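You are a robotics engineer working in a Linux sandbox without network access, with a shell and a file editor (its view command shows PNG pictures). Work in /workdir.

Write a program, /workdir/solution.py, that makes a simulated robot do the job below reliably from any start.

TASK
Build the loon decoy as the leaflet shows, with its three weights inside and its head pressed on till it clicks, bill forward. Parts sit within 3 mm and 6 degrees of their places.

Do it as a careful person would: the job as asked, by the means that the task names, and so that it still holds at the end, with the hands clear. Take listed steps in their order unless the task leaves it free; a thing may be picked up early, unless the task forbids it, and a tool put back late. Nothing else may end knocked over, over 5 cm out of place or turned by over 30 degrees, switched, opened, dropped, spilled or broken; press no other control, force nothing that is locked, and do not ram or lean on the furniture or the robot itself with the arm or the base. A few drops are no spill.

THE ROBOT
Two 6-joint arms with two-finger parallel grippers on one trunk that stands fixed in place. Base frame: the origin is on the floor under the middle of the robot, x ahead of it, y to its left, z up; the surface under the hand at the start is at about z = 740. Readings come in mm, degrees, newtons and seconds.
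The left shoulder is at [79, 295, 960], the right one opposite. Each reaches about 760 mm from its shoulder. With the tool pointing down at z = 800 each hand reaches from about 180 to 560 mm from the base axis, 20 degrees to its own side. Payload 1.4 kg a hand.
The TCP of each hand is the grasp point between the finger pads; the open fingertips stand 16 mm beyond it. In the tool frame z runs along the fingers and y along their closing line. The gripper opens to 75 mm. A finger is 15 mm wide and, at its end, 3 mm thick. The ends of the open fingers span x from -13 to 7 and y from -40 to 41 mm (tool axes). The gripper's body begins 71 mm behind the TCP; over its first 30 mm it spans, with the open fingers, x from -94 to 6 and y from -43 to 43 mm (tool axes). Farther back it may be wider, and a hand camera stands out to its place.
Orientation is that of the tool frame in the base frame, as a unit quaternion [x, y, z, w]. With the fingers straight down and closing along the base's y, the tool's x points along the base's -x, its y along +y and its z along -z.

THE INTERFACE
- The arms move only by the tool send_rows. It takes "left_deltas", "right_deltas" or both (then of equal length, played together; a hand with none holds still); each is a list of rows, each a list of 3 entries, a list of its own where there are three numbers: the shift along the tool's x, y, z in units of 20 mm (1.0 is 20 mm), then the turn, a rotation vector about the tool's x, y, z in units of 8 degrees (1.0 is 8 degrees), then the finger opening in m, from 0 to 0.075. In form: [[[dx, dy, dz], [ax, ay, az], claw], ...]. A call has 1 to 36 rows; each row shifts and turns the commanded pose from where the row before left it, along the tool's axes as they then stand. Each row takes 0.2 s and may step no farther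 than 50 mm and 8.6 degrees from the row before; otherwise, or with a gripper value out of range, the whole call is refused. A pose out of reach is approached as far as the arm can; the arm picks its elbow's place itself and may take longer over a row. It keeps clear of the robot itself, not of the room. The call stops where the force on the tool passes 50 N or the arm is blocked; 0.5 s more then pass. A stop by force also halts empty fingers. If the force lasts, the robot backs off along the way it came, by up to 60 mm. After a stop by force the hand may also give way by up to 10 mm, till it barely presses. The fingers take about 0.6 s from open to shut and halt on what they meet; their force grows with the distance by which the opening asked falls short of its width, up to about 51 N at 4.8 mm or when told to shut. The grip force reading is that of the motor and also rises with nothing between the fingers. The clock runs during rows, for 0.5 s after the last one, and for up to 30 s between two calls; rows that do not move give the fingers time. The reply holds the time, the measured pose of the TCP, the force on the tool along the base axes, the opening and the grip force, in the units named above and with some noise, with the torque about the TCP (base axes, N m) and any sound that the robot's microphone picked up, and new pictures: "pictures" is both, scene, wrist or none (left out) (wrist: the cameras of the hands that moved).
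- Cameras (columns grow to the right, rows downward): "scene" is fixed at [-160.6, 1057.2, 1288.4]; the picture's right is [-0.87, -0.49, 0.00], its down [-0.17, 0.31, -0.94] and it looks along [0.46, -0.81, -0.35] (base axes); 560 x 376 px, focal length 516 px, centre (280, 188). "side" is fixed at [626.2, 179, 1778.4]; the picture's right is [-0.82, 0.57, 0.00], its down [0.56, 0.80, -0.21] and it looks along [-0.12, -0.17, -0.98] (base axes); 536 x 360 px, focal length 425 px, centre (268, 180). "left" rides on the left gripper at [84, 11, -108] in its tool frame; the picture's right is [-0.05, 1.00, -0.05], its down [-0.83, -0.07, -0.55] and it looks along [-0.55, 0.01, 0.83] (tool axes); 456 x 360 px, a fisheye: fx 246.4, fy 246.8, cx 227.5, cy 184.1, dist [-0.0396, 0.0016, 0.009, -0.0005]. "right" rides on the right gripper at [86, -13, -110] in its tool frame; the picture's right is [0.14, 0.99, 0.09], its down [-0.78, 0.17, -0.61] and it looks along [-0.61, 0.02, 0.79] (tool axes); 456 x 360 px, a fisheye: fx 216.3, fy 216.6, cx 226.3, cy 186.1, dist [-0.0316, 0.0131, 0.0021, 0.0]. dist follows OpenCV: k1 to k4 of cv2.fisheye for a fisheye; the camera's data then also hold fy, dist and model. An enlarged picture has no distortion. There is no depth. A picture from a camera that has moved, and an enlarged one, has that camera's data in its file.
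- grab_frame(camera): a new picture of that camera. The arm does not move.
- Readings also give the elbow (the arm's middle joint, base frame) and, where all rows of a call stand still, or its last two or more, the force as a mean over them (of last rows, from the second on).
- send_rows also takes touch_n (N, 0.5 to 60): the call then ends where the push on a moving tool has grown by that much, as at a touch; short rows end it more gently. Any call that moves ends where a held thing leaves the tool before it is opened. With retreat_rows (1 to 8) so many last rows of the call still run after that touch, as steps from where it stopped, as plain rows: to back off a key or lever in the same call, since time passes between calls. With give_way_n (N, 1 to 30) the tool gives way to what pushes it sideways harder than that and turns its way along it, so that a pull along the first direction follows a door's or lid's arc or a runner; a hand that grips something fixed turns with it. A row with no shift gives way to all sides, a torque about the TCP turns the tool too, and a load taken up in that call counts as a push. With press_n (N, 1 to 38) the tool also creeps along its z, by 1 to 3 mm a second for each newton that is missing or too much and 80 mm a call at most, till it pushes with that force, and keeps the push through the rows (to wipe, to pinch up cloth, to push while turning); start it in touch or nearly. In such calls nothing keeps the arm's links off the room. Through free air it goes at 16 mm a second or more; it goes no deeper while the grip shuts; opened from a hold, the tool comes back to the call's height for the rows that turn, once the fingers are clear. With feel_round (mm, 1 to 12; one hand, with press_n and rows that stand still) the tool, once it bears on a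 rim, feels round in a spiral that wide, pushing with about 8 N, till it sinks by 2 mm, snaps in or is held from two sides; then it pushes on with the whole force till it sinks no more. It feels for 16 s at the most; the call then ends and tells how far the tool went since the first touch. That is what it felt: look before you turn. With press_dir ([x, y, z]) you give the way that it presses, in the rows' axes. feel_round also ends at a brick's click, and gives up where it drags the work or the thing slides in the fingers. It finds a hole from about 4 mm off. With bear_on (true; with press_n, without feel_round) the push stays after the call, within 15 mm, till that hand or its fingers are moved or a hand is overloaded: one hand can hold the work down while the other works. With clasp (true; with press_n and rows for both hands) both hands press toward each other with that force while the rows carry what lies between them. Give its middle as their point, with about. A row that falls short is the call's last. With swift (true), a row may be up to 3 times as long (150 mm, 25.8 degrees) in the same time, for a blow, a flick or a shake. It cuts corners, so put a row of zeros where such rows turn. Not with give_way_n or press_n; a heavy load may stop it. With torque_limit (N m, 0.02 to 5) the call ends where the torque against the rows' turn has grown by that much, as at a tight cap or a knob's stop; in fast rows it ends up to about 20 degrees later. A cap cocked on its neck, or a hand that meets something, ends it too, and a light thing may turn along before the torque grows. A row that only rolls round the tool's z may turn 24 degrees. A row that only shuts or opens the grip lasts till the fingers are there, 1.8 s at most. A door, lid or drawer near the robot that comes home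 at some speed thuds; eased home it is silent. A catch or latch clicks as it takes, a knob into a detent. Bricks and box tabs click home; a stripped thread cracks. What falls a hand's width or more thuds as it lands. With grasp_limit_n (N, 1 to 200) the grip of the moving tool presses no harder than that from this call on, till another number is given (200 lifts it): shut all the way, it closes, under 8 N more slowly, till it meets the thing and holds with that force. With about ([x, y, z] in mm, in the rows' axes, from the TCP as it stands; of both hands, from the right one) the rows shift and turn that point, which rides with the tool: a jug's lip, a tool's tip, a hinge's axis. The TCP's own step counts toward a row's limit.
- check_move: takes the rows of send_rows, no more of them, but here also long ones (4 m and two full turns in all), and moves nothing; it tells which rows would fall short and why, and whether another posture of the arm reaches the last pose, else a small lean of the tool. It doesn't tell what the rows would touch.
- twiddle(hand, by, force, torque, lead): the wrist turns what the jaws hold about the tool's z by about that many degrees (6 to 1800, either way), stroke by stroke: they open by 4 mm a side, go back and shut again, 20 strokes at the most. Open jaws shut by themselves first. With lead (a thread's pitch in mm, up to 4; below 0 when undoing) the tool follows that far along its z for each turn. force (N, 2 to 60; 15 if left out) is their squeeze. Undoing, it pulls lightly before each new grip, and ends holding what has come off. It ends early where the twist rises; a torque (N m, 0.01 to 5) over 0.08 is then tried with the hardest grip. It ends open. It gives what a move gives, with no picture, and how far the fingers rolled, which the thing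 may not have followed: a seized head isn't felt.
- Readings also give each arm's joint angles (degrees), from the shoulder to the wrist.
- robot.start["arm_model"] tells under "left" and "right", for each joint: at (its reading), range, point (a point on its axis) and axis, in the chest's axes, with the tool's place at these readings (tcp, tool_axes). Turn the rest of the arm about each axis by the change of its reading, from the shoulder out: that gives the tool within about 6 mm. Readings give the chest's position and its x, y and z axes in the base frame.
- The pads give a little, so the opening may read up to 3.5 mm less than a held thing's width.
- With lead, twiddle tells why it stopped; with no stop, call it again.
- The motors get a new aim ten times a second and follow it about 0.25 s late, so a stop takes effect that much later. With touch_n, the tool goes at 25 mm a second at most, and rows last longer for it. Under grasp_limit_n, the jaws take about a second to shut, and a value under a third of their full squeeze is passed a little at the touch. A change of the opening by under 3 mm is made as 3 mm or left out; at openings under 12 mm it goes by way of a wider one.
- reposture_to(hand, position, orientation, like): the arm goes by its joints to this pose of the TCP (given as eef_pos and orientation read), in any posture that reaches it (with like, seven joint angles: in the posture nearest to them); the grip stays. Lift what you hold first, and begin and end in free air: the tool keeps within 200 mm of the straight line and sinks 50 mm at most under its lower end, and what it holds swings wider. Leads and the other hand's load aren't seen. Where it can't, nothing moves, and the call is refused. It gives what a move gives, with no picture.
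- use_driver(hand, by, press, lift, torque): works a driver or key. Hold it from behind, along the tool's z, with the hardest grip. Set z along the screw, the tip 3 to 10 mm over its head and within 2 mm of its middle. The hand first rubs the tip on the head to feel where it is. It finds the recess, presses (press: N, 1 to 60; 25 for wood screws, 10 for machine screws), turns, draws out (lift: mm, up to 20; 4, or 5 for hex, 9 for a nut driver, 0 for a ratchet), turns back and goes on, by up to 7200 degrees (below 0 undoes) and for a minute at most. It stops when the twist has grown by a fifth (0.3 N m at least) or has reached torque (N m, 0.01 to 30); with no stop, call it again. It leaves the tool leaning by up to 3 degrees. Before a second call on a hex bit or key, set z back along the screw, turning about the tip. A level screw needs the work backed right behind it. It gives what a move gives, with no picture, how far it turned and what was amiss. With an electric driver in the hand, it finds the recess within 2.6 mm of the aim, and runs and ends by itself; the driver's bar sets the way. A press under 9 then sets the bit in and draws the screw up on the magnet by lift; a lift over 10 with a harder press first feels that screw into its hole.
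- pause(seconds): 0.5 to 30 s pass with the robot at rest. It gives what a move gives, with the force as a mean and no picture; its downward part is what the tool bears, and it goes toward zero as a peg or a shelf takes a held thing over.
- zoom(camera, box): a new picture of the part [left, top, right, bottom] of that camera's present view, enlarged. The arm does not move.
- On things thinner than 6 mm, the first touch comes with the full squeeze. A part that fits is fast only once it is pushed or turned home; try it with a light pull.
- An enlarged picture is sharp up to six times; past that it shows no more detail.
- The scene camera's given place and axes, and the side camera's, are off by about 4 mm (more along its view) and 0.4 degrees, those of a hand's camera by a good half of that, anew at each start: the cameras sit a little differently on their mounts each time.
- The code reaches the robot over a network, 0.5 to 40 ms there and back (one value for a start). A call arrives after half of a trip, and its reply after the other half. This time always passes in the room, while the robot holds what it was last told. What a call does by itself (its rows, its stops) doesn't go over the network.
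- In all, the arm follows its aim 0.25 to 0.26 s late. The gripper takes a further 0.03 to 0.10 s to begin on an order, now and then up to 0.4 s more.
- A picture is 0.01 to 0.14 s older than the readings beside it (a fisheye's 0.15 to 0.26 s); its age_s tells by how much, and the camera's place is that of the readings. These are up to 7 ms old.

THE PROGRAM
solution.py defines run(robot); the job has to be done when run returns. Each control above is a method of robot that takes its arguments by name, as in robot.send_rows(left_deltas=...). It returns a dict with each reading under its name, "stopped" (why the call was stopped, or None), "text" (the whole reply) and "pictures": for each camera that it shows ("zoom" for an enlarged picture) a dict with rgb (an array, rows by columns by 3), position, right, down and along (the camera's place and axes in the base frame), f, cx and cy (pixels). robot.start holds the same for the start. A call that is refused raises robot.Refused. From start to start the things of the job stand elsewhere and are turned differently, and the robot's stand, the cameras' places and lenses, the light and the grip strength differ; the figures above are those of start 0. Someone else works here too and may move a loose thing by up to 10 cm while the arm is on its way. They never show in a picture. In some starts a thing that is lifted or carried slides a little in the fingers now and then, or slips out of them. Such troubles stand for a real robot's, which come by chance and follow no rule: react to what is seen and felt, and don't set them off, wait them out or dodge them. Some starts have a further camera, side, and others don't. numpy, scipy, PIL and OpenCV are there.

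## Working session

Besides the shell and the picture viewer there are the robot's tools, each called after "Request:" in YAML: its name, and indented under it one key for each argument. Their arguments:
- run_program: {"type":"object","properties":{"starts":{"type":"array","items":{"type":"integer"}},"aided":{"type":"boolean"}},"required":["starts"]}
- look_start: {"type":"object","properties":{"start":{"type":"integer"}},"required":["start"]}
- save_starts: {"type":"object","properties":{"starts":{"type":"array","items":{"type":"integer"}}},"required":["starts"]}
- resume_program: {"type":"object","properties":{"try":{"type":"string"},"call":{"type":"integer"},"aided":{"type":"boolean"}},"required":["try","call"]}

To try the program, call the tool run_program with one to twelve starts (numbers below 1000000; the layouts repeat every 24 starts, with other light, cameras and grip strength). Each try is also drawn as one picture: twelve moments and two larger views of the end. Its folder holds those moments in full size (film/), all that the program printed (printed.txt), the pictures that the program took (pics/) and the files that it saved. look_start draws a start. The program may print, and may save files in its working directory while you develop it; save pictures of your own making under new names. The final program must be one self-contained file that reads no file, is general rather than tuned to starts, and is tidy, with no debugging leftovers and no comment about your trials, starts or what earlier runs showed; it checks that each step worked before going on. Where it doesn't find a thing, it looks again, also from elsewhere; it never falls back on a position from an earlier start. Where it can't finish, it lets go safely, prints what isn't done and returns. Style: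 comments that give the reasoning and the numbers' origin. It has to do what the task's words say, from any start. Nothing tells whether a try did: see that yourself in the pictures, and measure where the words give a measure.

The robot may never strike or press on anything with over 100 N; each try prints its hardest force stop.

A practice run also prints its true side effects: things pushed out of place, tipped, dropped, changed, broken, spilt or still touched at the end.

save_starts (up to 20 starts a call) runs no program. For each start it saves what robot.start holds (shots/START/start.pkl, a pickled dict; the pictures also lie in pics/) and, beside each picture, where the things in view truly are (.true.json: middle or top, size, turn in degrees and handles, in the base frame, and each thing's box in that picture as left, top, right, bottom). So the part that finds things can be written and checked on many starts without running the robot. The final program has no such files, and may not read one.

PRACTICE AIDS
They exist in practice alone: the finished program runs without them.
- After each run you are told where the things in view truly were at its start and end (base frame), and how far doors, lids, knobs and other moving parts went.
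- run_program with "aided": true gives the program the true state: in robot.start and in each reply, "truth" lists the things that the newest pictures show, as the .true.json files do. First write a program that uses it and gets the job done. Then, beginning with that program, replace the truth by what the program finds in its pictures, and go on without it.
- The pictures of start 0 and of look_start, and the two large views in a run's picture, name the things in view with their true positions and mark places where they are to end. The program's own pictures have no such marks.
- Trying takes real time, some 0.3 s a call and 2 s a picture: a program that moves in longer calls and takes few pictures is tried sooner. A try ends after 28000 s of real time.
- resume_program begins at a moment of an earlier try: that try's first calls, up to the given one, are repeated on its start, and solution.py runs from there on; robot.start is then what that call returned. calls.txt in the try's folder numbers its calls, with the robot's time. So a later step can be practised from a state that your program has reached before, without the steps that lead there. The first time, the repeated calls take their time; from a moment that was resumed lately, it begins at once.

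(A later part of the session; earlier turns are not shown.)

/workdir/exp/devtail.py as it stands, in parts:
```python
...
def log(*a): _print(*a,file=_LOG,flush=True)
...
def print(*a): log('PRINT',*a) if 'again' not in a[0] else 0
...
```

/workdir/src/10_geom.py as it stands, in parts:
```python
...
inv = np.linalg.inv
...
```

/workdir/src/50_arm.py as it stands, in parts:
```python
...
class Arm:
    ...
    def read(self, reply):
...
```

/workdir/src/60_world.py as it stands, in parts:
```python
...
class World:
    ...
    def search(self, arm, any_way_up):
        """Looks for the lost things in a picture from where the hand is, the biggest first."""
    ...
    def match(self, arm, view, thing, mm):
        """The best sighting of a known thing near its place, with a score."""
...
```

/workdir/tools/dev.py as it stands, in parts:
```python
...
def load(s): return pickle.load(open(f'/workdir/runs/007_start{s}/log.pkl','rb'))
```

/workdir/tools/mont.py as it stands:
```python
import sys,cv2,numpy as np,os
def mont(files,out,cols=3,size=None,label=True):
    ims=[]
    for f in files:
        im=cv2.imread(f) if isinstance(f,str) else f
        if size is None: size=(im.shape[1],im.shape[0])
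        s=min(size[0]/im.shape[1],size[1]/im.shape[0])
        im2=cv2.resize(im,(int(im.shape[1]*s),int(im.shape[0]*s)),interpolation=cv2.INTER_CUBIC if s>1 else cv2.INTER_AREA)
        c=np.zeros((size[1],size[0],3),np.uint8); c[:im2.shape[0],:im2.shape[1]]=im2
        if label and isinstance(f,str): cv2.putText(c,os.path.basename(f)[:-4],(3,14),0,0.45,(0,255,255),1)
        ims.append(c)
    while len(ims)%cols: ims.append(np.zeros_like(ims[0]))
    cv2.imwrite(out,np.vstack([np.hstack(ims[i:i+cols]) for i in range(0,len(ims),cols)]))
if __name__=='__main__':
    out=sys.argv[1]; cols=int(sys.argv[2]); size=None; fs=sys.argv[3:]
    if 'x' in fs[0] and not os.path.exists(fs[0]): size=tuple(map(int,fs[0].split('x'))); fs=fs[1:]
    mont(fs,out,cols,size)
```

```bash
cd /workdir && python3 - <<'E'
import glob,re
# all cases in which the "moved" hypothesis of a held part beat the others
for d in sorted(glob.glob('runs/01[6-9]_*')+glob.glob('runs/02*')):
    try: L=open(d+'/log.txt').read().split('\n')
    except: continue
    for i,l in enumerate(L):
        m=re.match(r'\s+k(\d+) (\S+) mm20L sup (\S+) sh (\S+) sur (\S+) (.*)',l)
        if m:
            a=[float(re.search(r'sup (\S+)',x).group(1)) for x in L[i-2:i]]
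            if float(m[3])-0.1>max(a[0],a[1]-.03) and float(m[3])>.63: print(d[5:],m[1],m[2],a,m[3],'sh',m[4],m[6])
E
```

```text
016_start20 72 back [0.77, 0.77] 0.88 sh 0.85 [ 0.8  0.4 -5.8] [0.7 5.5 0.4]
019_start0 41 weight [0.76, 0.79] 0.90 sh 0.68 [-3.2 -0.3 -0.3] [-0.1  4.   0.1]
019_start0 52 weight [0.0, 0.0] 1.00 sh 0.22 [-2.3  0.4  0.3] [-0.4  1.6  0.1]
019_start0 53 weight [0.0, 0.0] 0.75 sh 0.52 [ 2.7 -0.8  0.5] [  1.  -13.7   0.1]
019_start0 55 weight [0.67, 0.36] 1.00 sh 0.32 [ 4.7 -0.9 -2.8] [ 1.  10.   0.3]
020_start12 89 tail [0.44, 0.44] 0.79 sh 0.45 [-0.1  0.2 -6.8] [ 0.4 -5.4 -0.6]
022_start10 102 back [0.59, 0.56] 0.77 sh 0.37 [ 1.5 -0.8 -1.2] [ 2.3 -0.8  0.1]
022_start3 89 weight [0.62, 0.73] 0.90 sh 0.62 [7.  0.1 0.2] [-0.4  2.4 -0.1]
022_start3 107 weight [0.73, 0.7] 0.86 sh 0.60 [6.9 0.4 0.1] [-0.6  1.   0.5]
022_start5 119 back [0.73, 0.73] 0.94 sh 0.35 [-5.  -2.6  1.1] [ 1.3 -2.2  3.7]
022_start5 120 back [0.78, 0.6] 0.92 sh 0.23 [-4.6 -0.2  5.2] [-0.2  3.1 -1. ]
022_start5 121 back [0.59, 0.56] 0.81 sh 0.29 [-6.6 -0.2  0.5] [-1.  -4.4 -1.2]
022_start5 122 back [0.59, 0.62] 0.86 sh 0.30 [11.6 -0.1  4.6] [ 1.1 15.1  1.1]
022_start6 89 back [0.66, 0.65] 0.86 sh 0.55 [ -0.3  -0.  -12.4] [-1.7 12.6  0.2]
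022_start6 97 back [0.61, 0.67] 0.85 sh 0.31 [-5.5  2.1  3.8] [-2.7 -1.2 -0.5]
022_start6 103 back [0.68, 0.68] 0.84 sh 0.47 [-6.1  0.8 -3.8] [-0.5  8.3 -2. ]
022_start6 105 back [0.67, 0.67] 0.81 sh 0.45 [ 2.6 -0.  -8.2] [-0.4  6.2 -0.1]
022_start6 112 back [0.77, 0.77] 0.90 sh 0.31 [ 6.  -0.  -0.3] [-1.4 -0.6  0.6]
```

```bash
cd /workdir && grep -n -B12 -A6 "k89 weight mm20L" runs/022_start3/log.txt | cut -c1-150; python3 tools/mont.py v/a.jpg 2 700x552 runs/022_start3/k087.jpg runs/022_start3/k089.jpg runs/020_start12/k089.jpg runs/019_start0/k041.jpg
```

```text
314-      k85 collar mm0 sup 0.96 sh 1.00 sur 0.8 [-0.2 -1.2  1.6] [ 0.2  0.1 -0. ]
315-      k85 weight mm0 sup 0.67 sh 1.00 sur 1.6 [-0.8 -0.5  1.9] [ 0.4 -0.1  0.2]
316-      k85 weight mm25 sup 0.65 sh 1.00 sur 1.6 [-0.8 -0.5  1.9] [ 0.4 -0.1  0.2]
317-      k85 weight mm25L sup 0.66 sh 1.00 sur 1.0 [-1.9 -0.3  2.1] [2.7 0.  0.1]
318-      k86 weight mm0 sup 0.97 sh 1.00 sur 2.3 [3.3 1.6 1.4] [ 0.   0.5 -2.4]
319-      k87 weight mm0 sup 0.56 sh 1.00 sur 1.0 [ 0.3  0.9 -0.3] [ 0.  -0.2  0. ]
320-      k87 weight mm25 sup 0.56 sh 1.00 sur 1.0 [ 0.3  0.9 -0.3] [ 0.  -0.2  0. ]
321-      k87 weight mm25L sup 0.45 sh 1.00 sur 0.4 [-0.6  0.9  0.1] [-0.3  0.  -0. ]
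322-      k88 weight mm0 sup 0.95 sh 1.00 sur 1.1 [1.1 1.  0.1] [ 0.1 -0.   0.3]
323-    reach True [ 0.4 -0.1  0.2] F [-1.0, -2.3, 1.3]
324-      k89 weight mm0 sup 0.62 sh 0.60 sur 1.5 [3.5 0.  0.1] [-0.8  0.2  0. ]
325-      k89 weight mm20 sup 0.73 sh 0.61 sur 0.5 [-0.8 -0.4 -0.3] [-0.2 -0.4 -0. ]
326:      k89 weight mm20L sup 0.90 sh 0.62 sur 0.7 [7.  0.1 0.2] [-0.4  2.4 -0.1]
327-    width 20.9
328-  put_back [c287 cpu42]
329-    reach True [0.3 0.4 0.1] in hull [-114.7 -102.7    4.6] F [0.0, 3.2, -0.5]
330-    LOSE weight
331-ADVANCE weight [c294 cpu42]
332-  look_over [376.9  57.2 741.9] 340 0 True [c294 cpu42]
```

View /workdir/v/a.jpg

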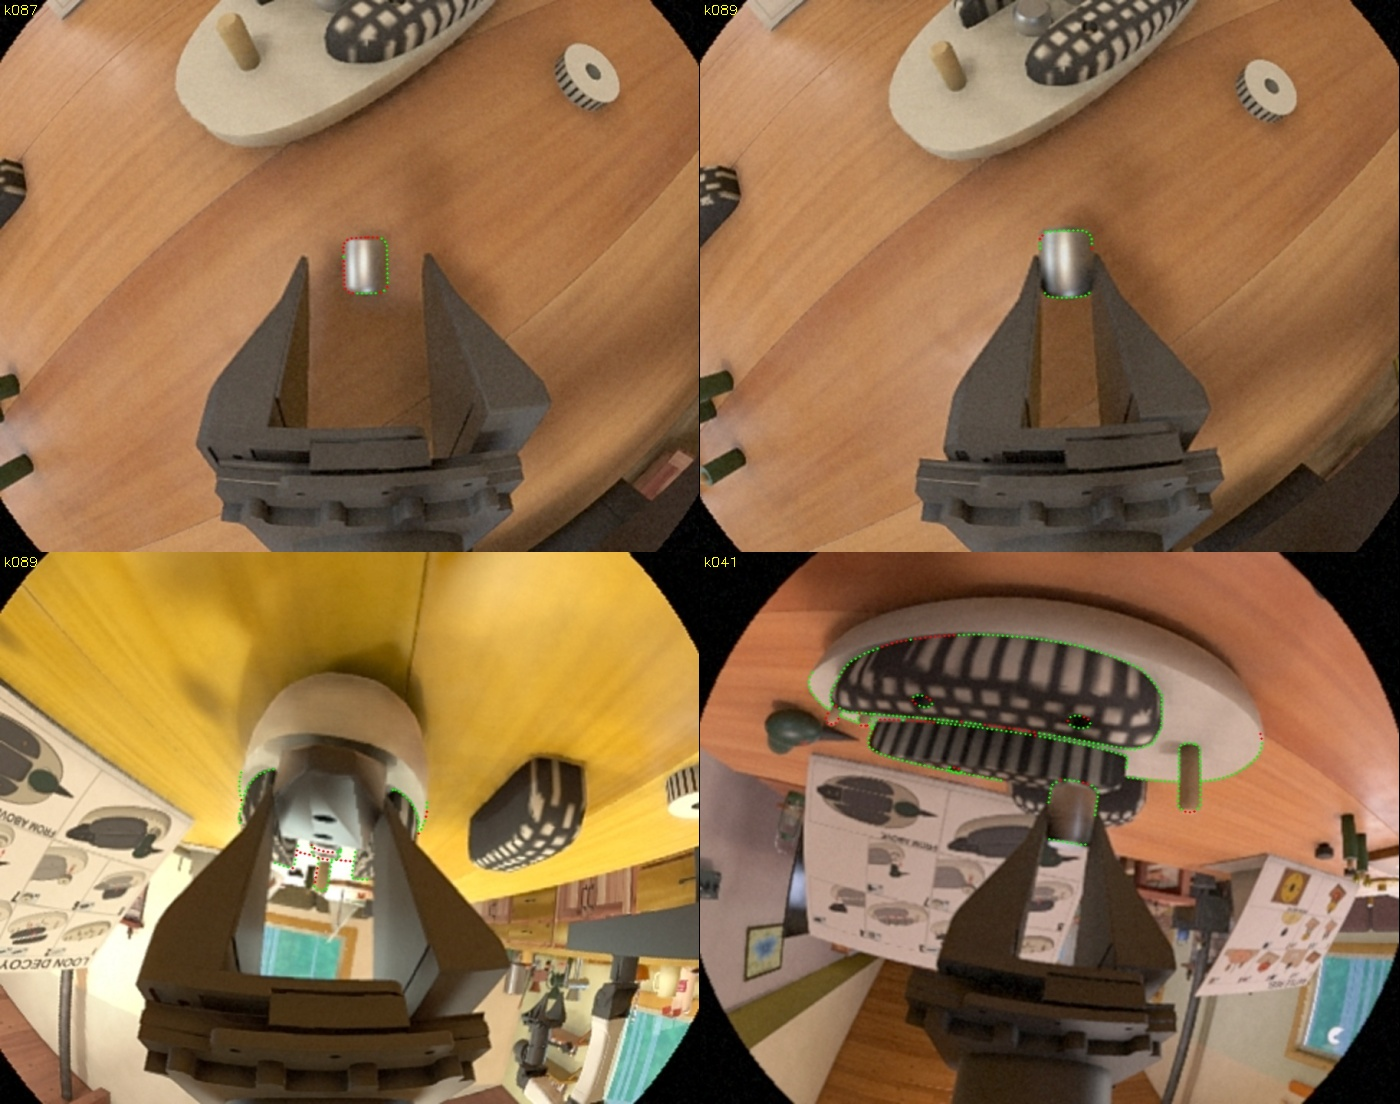

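```bash
cd /workdir && grep -E "pick|put_back|set_down|SETBACK|SEATED|insert" runs/022_start3/log.txt | sed -n 8,30p | cut -c1-190; python3 - <<'E'
import pickle,numpy as np
st,rec=pickle.load(open('runs/022_start3/rec.pkl','rb'))
for i in range(272,290):
    n,r,t=rec[i]
    if n=='zoom': continue
    s='left' if r['left_eef_pos'][2]<900 else 'right'
    print(i+1,r[s+'_eef_pos'],r[s+'_grip_width'],[(x['centre'],x['yaw'],x['tilt']) for x in t or [] if 'weight' in x['name'] and x['tilt']>30])
E
```

```text
  SETBACK the weight slipped out of the fingers [c130 cpu20]
  pick right [ 419. -264.  737.] yaw -150 tilt 0 | tool [ 419. -261.  768.] yaw -90 tilt 20 roll -0 pad [ 0.   0.  21.5] slack 20 [c139 cpu22]
  insert tool [495.   5. 800.] yaw 30 tilt 20 slack 46 [c151 cpu24]
  SEATED weight [-0.   0.   1.7] [c177 cpu24]
  pick right [ 389. -337.  737.] yaw -152 tilt 0 | tool [ 389. -337.  768.] yaw 58 tilt 0 roll 0 pad [ 0.   0.  21.5] slack 58 [c177 cpu24]
  insert tool [507. -28. 798.] yaw -75 tilt 1 slack 17 [c189 cpu25]
  SEATED weight [-0.1  0.6  1.5] [c211 cpu26]
  pick right [413.  11. 748.] yaw -36 tilt 90 | tool [393.  -4. 755.] yaw 36 tilt 45 roll 1 pad [ 0.  0. 18.] slack 47 [c218 cpu28]
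  SETBACK the weight slipped out of the fingers [c230 cpu30]
  pick right [377.  56. 748.] yaw 157 tilt 91 | tool [356.  67. 756.] yaw 152 tilt 36 roll -0 pad [ 0.  0. 18.] slack 35 [c265 cpu40]
  put_back [c287 cpu42]
  pick right [377.  57. 748.] yaw 135 tilt 90 | tool [356.  68. 756.] yaw 152 tilt 35 roll 0 pad [ 0.  0. 18.] slack 35 [c310 cpu47]
  put_back [c326 cpu48]
  pick right [377.  58. 748.] yaw 169 tilt 91 | tool [356.  69. 756.] yaw 152 tilt 36 roll -0 pad [ 0.  0. 18.] slack 35 [c339 cpu50]
  set_down [ 330. -388.  739.] yaw -75 tilt 5 | tool [ 328. -383.  764.] yaw -75 tilt 50 [c359 cpu52]
  pick right [ 331. -390.  737.] yaw 135 tilt 0 | tool [ 331. -390.  768.] yaw -120 tilt 0 roll 0 pad [ 0.   0.  21.5] slack 28 [c364 cpu52]
  insert tool [517. -65. 797.] yaw -75 tilt 1 slack 21 [c375 cpu53]
  SEATED weight [-0.3 -0.1 -1.2] [c400 cpu54]
  pick left [594.  87. 737.] yaw -106 tilt 1 | tool [596. 102. 760.] yaw 82 tilt 17 roll -8 pad [-12.   0.  10.] slack 18 [c426 cpu63]
  set_down [328.  -1. 736.] yaw 30 tilt 1 | tool [315. -10. 760.] yaw -153 tilt 17 [c444 cpu64]
  pick right [330.  -1. 737.] yaw 30 tilt 0 | tool [328.  -2. 760.] yaw 30 tilt 0 roll 0 pad [-2.  0. 13.] slack 46 [c449 cpu64]
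  insert tool [ 535. -132.  800.] yaw -75 tilt 0 slack 29 [c469 cpu65]
  SEATED tail [ 0.5  0.3 -0.1] [c489 cpu65]
274 [347.3, 86.2, 800.5] 47.7 [([367.0, 63.0, 747.0], 62.0, 90)]
275 [347.3, 86.2, 800.6] 47.7 [([367.0, 63.0, 747.0], 62.0, 90)]
277 [346.4, 87.0, 791.4] 47.7 [([367.0, 63.0, 747.0], 62.0, 90)]
278 [347.1, 86.6, 791.7] 47.7 [([367.0, 63.0, 747.0], 62.0, 90)]
279 [347.0, 86.5, 791.6] 47.7 [([367.0, 63.0, 747.0], 62.0, 90)]
280 [347.1, 85.8, 791.6] 47.7 [([367.0, 63.0, 747.0], 62.0, 90)]
281 [347.3, 87.4, 793.7] 47.7 [([367.0, 63.0, 747.0], 62.0, 90)]
282 [347.3, 87.0, 793.3] 47.7 [([367.0, 63.0, 747.0], 62.0, 90)]
283 [346.5, 85.1, 766.7] 47.7 [([367.0, 63.0, 747.0], 62.0, 90)]
284 [347.4, 86.4, 764.8] 47.7 [([367.0, 63.0, 747.0], 62.0, 90)]
285 [347.1, 86.2, 764.2] 20.9 [([367.0, 63.0, 747.0], 62.0, 90)]
286 [346.7, 85.6, 825.8] 20.9 [([367.0, 62.0, 808.0], 62.0, 90)]
287 [346.7, 85.6, 825.7] 20.9 [([367.0, 62.0, 808.0], 62.0, 90)]
288 [347.6, 85.7, 829.7] 20.9 [([367.0, 63.0, 812.0], 62.0, 90)]
289 [346.7, 85.8, 830.0] 20.9 [([367.0, 63.0, 812.0], 62.0, 90)]
290 [348.0, 88.3, 766.3] 20.9 [([367.0, 65.0, 749.0], 62.0, 90)]
```

```bash
cd /workdir && cat > tools/press.py <<'E'
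import pickle,numpy as np,glob,sys
from scipy.spatial.transform import Rotation as R
for d in sorted(sum((glob.glob('/workdir/runs/'+a) for a in sys.argv[1:]),[])):
    st,rec=pickle.load(open(d+'/rec.pkl','rb'))
    k=[i for i,(n,r,t) in enumerate(rec) if 'snap' in r['text']]
    if not k: continue
    k=k[0]; r=rec[k][1]; s='left' if r['left_eef_pos'][2]<900 else 'right'
    def tr(t):
        g=lambda n:[x for x in t if n in x['name']]
        return (g('hull')[0],g('head')[0]) if t and g('hull') and g('head') else None
    a=max(i for i in range(k) if tr(rec[i][2])); b=min(i for i in range(k,len(rec)) if tr(rec[i][2]))
    (h0,e0),(h1,e1)=tr(rec[a][2]),tr(rec[b][2])
    while rec[a][0]=='zoom': a-=1
    p0=np.array(rec[a][1][s+'_eef_pos']); q0=R.from_quat(rec[a][1][s+'_orientation'])
    print(d[-11:],s,'hull',h0['centre'],h0['yaw'],'moved',np.subtract(h1['centre'],h0['centre']),h1['yaw']-h0['yaw'],'head-hull',e0['yaw']-h0['yaw'],e1['yaw']-h1['yaw'],'lean',round(np.degrees(np.arccos(-q0.as_matrix()[2,2]))))
    print('   ',' '.join('%.0f,%.0f,%.0f/%.1f/%.0f'%(*(np.array(r[s+'_eef_pos'])-p0),np.degrees((R.from_quat(r[s+'_orientation'])*q0.inv()).as_rotvec()[2]),r[s+'_wrist_force'][2]) for n,r,t in rec[a+1:k+4] if n!='zoom'))
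E
python3 tools/press.py '019*' '02*'
```

```text
/019_start0 left hull [491.0, 22.0, 779.0] -76.0 moved [0. 0. 0.] 0.0 head-hull 0.0 0.0 lean 5
    -0,0,-4/-0.0/18 0,0,-3/-0.0/11 0,-0,-2/-0.1/-0 0,-0,-2/-0.1/1
020_start14 left hull [408.0, 55.0, 783.0] 9.0 moved [0. 0. 0.] 0.0 head-hull 0.0 0.0 lean 3
    -0,0,-2/-0.0/21 0,-0,-1/-0.1/13 2,-1,-6/-0.1/-0 2,-1,-6/-0.1/0
/020_start9 right hull [480.0, -218.0, 783.0] -170.0 moved [0. 0. 0.] 0.0 head-hull -1.0 -1.0 lean 20
    0,0,-4/0.0/13 0,0,-3/0.0/7 0,1,-7/0.0/2 0,1,-7/0.0/1
022_start10 right hull [388.0, -144.0, 772.0] -27.0 moved [0. 0. 0.] 0.0 head-hull 0.0 0.0 lean 1
    -0,0,-4/0.0/19 0,0,-4/0.0/12 -0,0,-3/-0.1/0 -0,0,-3/-0.1/2
022_start12 right hull [551.0, -203.0, 785.0] -112.0 moved [0. 0. 0.] 0.0 head-hull 3.0 3.0 lean 40
    -0,0,-4/-0.1/20 1,0,-1/-0.1/7
/022_start3 left hull [509.0, -29.0, 775.0] -75.0 moved [0. 0. 0.] 0.0 head-hull 0.0 0.0 lean 12
    -0,-0,-2/0.0/16 -0,-0,-2/0.0/10 -0,-1,-6/0.0/1 -0,-1,-6/0.0/1
/022_start5 right hull [514.0, -136.0, 772.0] -122.0 moved [0. 0. 0.] 0.0 head-hull 4.0 4.0 lean 33
    -0,0,-1/0.0/21 0,-0,3/0.0/3 -8,-6,-3/-0.4/1 -8,-6,-3/-0.4/2
/022_start6 right hull [463.0, -233.0, 772.0] -102.0 moved [0. 0. 0.] 0.0 head-hull -1.0 -1.0 lean 4
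    -0,0,-4/-0.1/24 0,0,-2/-0.1/14 0,0,-9/-0.1/1 0,0,-9/-0.1/1
/022_start7 right hull [497.0, -241.0, 779.0] -92.0 moved [0. 0. 0.] 0.0 head-hull 0.0 0.0 lean 2
    -0,-0,-4/-0.0/17 0,0,-3/-0.0/13 0,0,-2/-0.1/1 0,0,-2/-0.1/1
```

```bash
cd /workdir && cat > tools/press.py <<'E'
import pickle,numpy as np,glob,sys
from scipy.spatial.transform import Rotation as R
for d in sorted(sum((glob.glob('/workdir/runs/'+a) for a in sys.argv[1:]),[])):
    st,rec=pickle.load(open(d+'/rec.pkl','rb'))
    k=[i for i,(n,r,t) in enumerate(rec) if 'snap' in r['text']]
    if not k: continue
    k=k[0]; r=rec[k][1]; s='left' if r['left_eef_pos'][2]<900 else 'right'
    p0=np.array(r[s+'_eef_pos']); q0=R.from_quat(r[s+'_orientation']); print(d)
    for i in range(k-22,k+5):
        n,r,t=rec[i]
        if n=='zoom': continue
        g=lambda n:([(x['centre'],x['yaw'],x['tilt']) for x in t if n in x['name']] or [0])[0]
        print(i+1,'P' if r['pictures'] else ' ','%.0f,%.0f,%.0f/%.1f'%(*(np.array(r[s+'_eef_pos'])-p0),np.degrees((R.from_quat(r[s+'_orientation'])*q0.inv()).as_rotvec()[2])),np.round(r[s+'_wrist_force']),g('hull'),g('head'))
E
python3 tools/press.py 022_start5 022_start12 | sed 's/\.0//g'; grep -A40 "ADVANCE head" runs/022_start12/log.txt | tail -0; tail -32 runs/022_start12/log.txt | cut -c1-140
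```

```text
/workdir/runs/022_start12
514 P -4,-4,63/-0.4 [-4. -2. -2.] ([551, -207, 785], -110, 0) ([593, -90, 895], -110, 1)
515   -3,-3,40/0.2 [-1. -0.  0.] ([551, -207, 785], -110, 0) ([594, -88, 872], -109, 1)
516   -4,-3,34/0.4 [ 3. -0.  1.] ([551, -207, 785], -110, 0) ([592, -88, 865], -109, 2)
517   -3,-2,36/0.4 [ 5.  1. -0.] ([551, -207, 785], -110, 0) ([593, -88, 867], -109, 2)
518   -2,-3,36/0.4 [ 0. -0. -1.] ([551, -207, 785], -110, 0) ([594, -87, 868], -109, 2)
519   -2,-3,38/0.3 [ 5.  0. -0.] ([551, -207, 785], -110, 0) ([594, -87, 869], -109, 2)
520   -2,-3,38/0.3 [ 3.  0. -2.] ([551, -207, 785], -110, 0) ([594, -87, 870], -109, 2)
521   -4,-3,37/0.2 [ 5.  0. -0.] ([551, -207, 785], -110, 0) ([592, -88, 868], -109, 2)
522 P -4,-3,37/0.2 [ 5.  0. -1.] ([551, -207, 785], -110, 0) ([592, -88, 868], -109, 2)
523   -4,-3,35/-0 [-5. -1. -0.] ([551, -207, 785], -110, 0) ([593, -88, 867], -109, 2)
524   -2,-2,31/-0.3 [ 5.  0. -1.] ([551, -207, 785], -110, 0) ([595, -88, 862], -110, 2)
525   -4,-4,29/-0.4 [ 4.  2. -0.] ([551, -207, 785], -110, 0) ([592, -88, 860], -110, 2)
526   -3,-3,31/-0.3 [-1. -0. -1.] ([551, -207, 785], -110, 0) ([594, -88, 862], -110, 2)
527   -3,-3,15/-0 [-2. -1.  8.] ([551, -206, 785], -110, 0) ([594, -88, 849], -109, 1)
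528 P -3,-3,15/-0 [-2. -1.  7.] ([551, -206, 785], -110, 0) ([594, -88, 849], -109, 1)
530   -3,-2,10/-0 [ 0. -3. 10.] ([551, -206, 785], -110, 0) ([594, -88, 843], -109, 1)
531   -3,-2,8/0 [-1. -4. 12.] ([551, -206, 785], -110, 0) ([595, -88, 843], -109, 2)
532   -2,-2,7/0 [-1. -3. 15.] ([551, -205, 785], -111, 0) ([596, -87, 842], -109, 2)
533   -0,-1,6/0.1 [-7. -5. 16.] ([551, -203, 785], -112, 0) ([597, -86, 842], -109, 1)
534   0,-0,4/0.3 [-3. -5. 19.] ([551, -203, 785], -112, 0) ([598, -85, 841], -109, 1)
535   0,-0,4/0.1 [-4. -4. 21.] ([551, -203, 785], -112, 0) ([598, -85, 840], -109, 1)
536   0,0,0/0 [-3. -6. 20.] ([551, -203, 785], -112, 0) ([598, -85, 836], -109, 1)
537   1,-0,3/0 [-4. -1.  7.] ([551, -203, 785], -112, 0) ([598, -84, 836], -109, 1)
      k135 head mm20 sup 0.78 sh 0.49 sur 0.4 [-0.2  0.  -0.2] [-0.  -0.3 -0. ]
      k135 head mm20L sup 0.72 sh 0.46 sur 0.5 [ 0.2 -0.8  0.9] [-0.1  3.   1.5]
      k136 head mm0 sup 0.76 sh 0.50 sur 2.3 [-0.1 -0.5 -1.1] [ 0.3 -2.1  0.5]
      k136 head mm15 sup 0.75 sh 0.50 sur 2.0 [-0.1 -0.5 -0.9] [ 0.4 -1.7  0.4]
      k136 head mm15L sup 0.76 sh 0.51 sur 1.0 [-0.1 -1.9 -1.2] [ 0.2 -2.3  3.1]
    ! heard: snap
CRASH Traceback (most recent call last):
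  File "solution.py", line 1867, in run
    try: _run(R)
         ~~~~^^^
  File "solution.py", line 1788, in run
    job.build()
    ~~~~~~~~~^^
  File "solution.py", line 1769, in build
    if self.advance(kind, shift(seat)):
       ~~~~~~~~~~~~^^^^^^^^^^^^^^^^^^^
  File "solution.py", line 1812, in g
    r=f(self,*a,**k)
  File "solution.py", line 1750, in advance
    self.press_home()
    ~~~~~~~~~~~~~~~^^
  File "solution.py", line 1813, in g
    if after: after(self,r,*a,**k)
              ~~~~~^^^^^^^^^^^^^^^
  File "solution.py", line 1846, in <lambda>
    _wrap(Job,'press_home',before=lambda s:_S.update(pc=_S['calls']),after=lambda s,r:log('  PRESS',(inv(s.decoy.pose)@s.held().pose)[:3,3],
                                                                                                                                            
KeyError: 'right_wrist_force'

TRUTH wing [15 40 40] 0/0; wing [ 14 -38  40] 0/0; weig [-37   0  28] 157/0; weig [ 2  1 28] 136/0; weig [40  1 28] -41/0; back [ 2  1 40] 1
JUDGE OK [] n9 worst 1.7 snap True done 8
END done 8 [c537 cpu69] pics 136Traceback (most recent call last):
  File "/workdir/tools/press.py", line 10, in <module>
    n,r,t=rec[i]
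          ~~~^^^
IndexError: list index out of range
```

```bash
cd /workdir && python3 tools/press.py 022_start5 | sed 's/\.0//g' | tail -22
```

```text
669   -5,-5,31/-0.1 [-3. -2. -0.] ([510, -141, 772], -120, 0) ([571, -33, 852], -118, 4)
670   -6,-5,30/-0.1 [1. 1. 0.] ([510, -141, 772], -120, 0) ([570, -34, 851], -118, 3)
671   -5,-5,31/0.1 [-5. -1.  1.] ([510, -141, 772], -120, 0) ([570, -33, 853], -118, 3)
672   -5,-5,31/0.1 [-3. -2.  0.] ([510, -141, 772], -120, 0) ([571, -33, 853], -118, 3)
673   -6,-6,29/0 [ 3.  2. -1.] ([510, -141, 772], -120, 0) ([569, -34, 850], -118, 3)
674 P -6,-6,29/0 [ 2.  2. -1.] ([510, -141, 772], -120, 0) ([569, -34, 850], -118, 3)
675   -5,-5,31/-0 [-3. -0. -1.] ([510, -141, 772], -120, 0) ([571, -34, 853], -118, 3)
676   -6,-5,31/0.1 [ 0. -0.  0.] ([510, -141, 772], -120, 0) ([571, -34, 852], -118, 3)
677   -6,-5,30/0 [-0. -1. -1.] ([510, -141, 772], -120, 0) ([570, -34, 851], -118, 3)
678   -5,-3,9/-0.1 [-1. -1.  7.] ([510, -141, 772], -120, 0) ([571, -33, 832], -118, 3)
679   -5,-4,8/-0.1 [-4. -3. 10.] ([510, -141, 772], -120, 0) ([571, -33, 831], -118, 3)
680 P -5,-4,8/-0.1 [-4. -2.  9.] ([510, -141, 772], -120, 0) ([571, -33, 831], -118, 3)
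681   -2,-2,6/-0.1 [-5. -3. 10.] ([513, -139, 772], -121, 0) ([575, -31, 830], -118, 5)
682   -1,-2,4/0 [-1. -1. 12.] ([513, -138, 772], -121, 0) ([575, -31, 830], -118, 5)
683   -1,-1,4/-0.2 [-3. -2. 14.] ([513, -137, 772], -121, 0) ([576, -31, 830], -118, 5)
684   -0,-0,2/-0.1 [-2. -2. 15.] ([514, -137, 772], -122, 0) ([577, -30, 828], -118, 5)
685   0,-0,1/-0 [-7. -3. 18.] ([514, -136, 772], -122, 0) ([578, -30, 828], -118, 5)
686   0,0,0/0 [-7. -2. 21.] ([514, -136, 772], -122, 0) ([578, -30, 828], -118, 6)
687   0,-1,4/-0 [-3. -1.  3.] ([513, -137, 772], -122, 0) ([577, -30, 827], -118, 4)
688   -8,-7,-2/-0.4 [-0. -0.  1.] ([513, -137, 772], -122, 0) ([578, -29, 826], -119, 1)
689   -8,-7,-2/-0.4 [-0.  0.  2.] ([513, -137, 772], -122, 0) ([578, -29, 826], -119, 1)
690   -12,-9,46/-0.4 [-1. -1. -2.] ([513, -137, 772], -122, 0) ([578, -29, 826], -119, 1)
```

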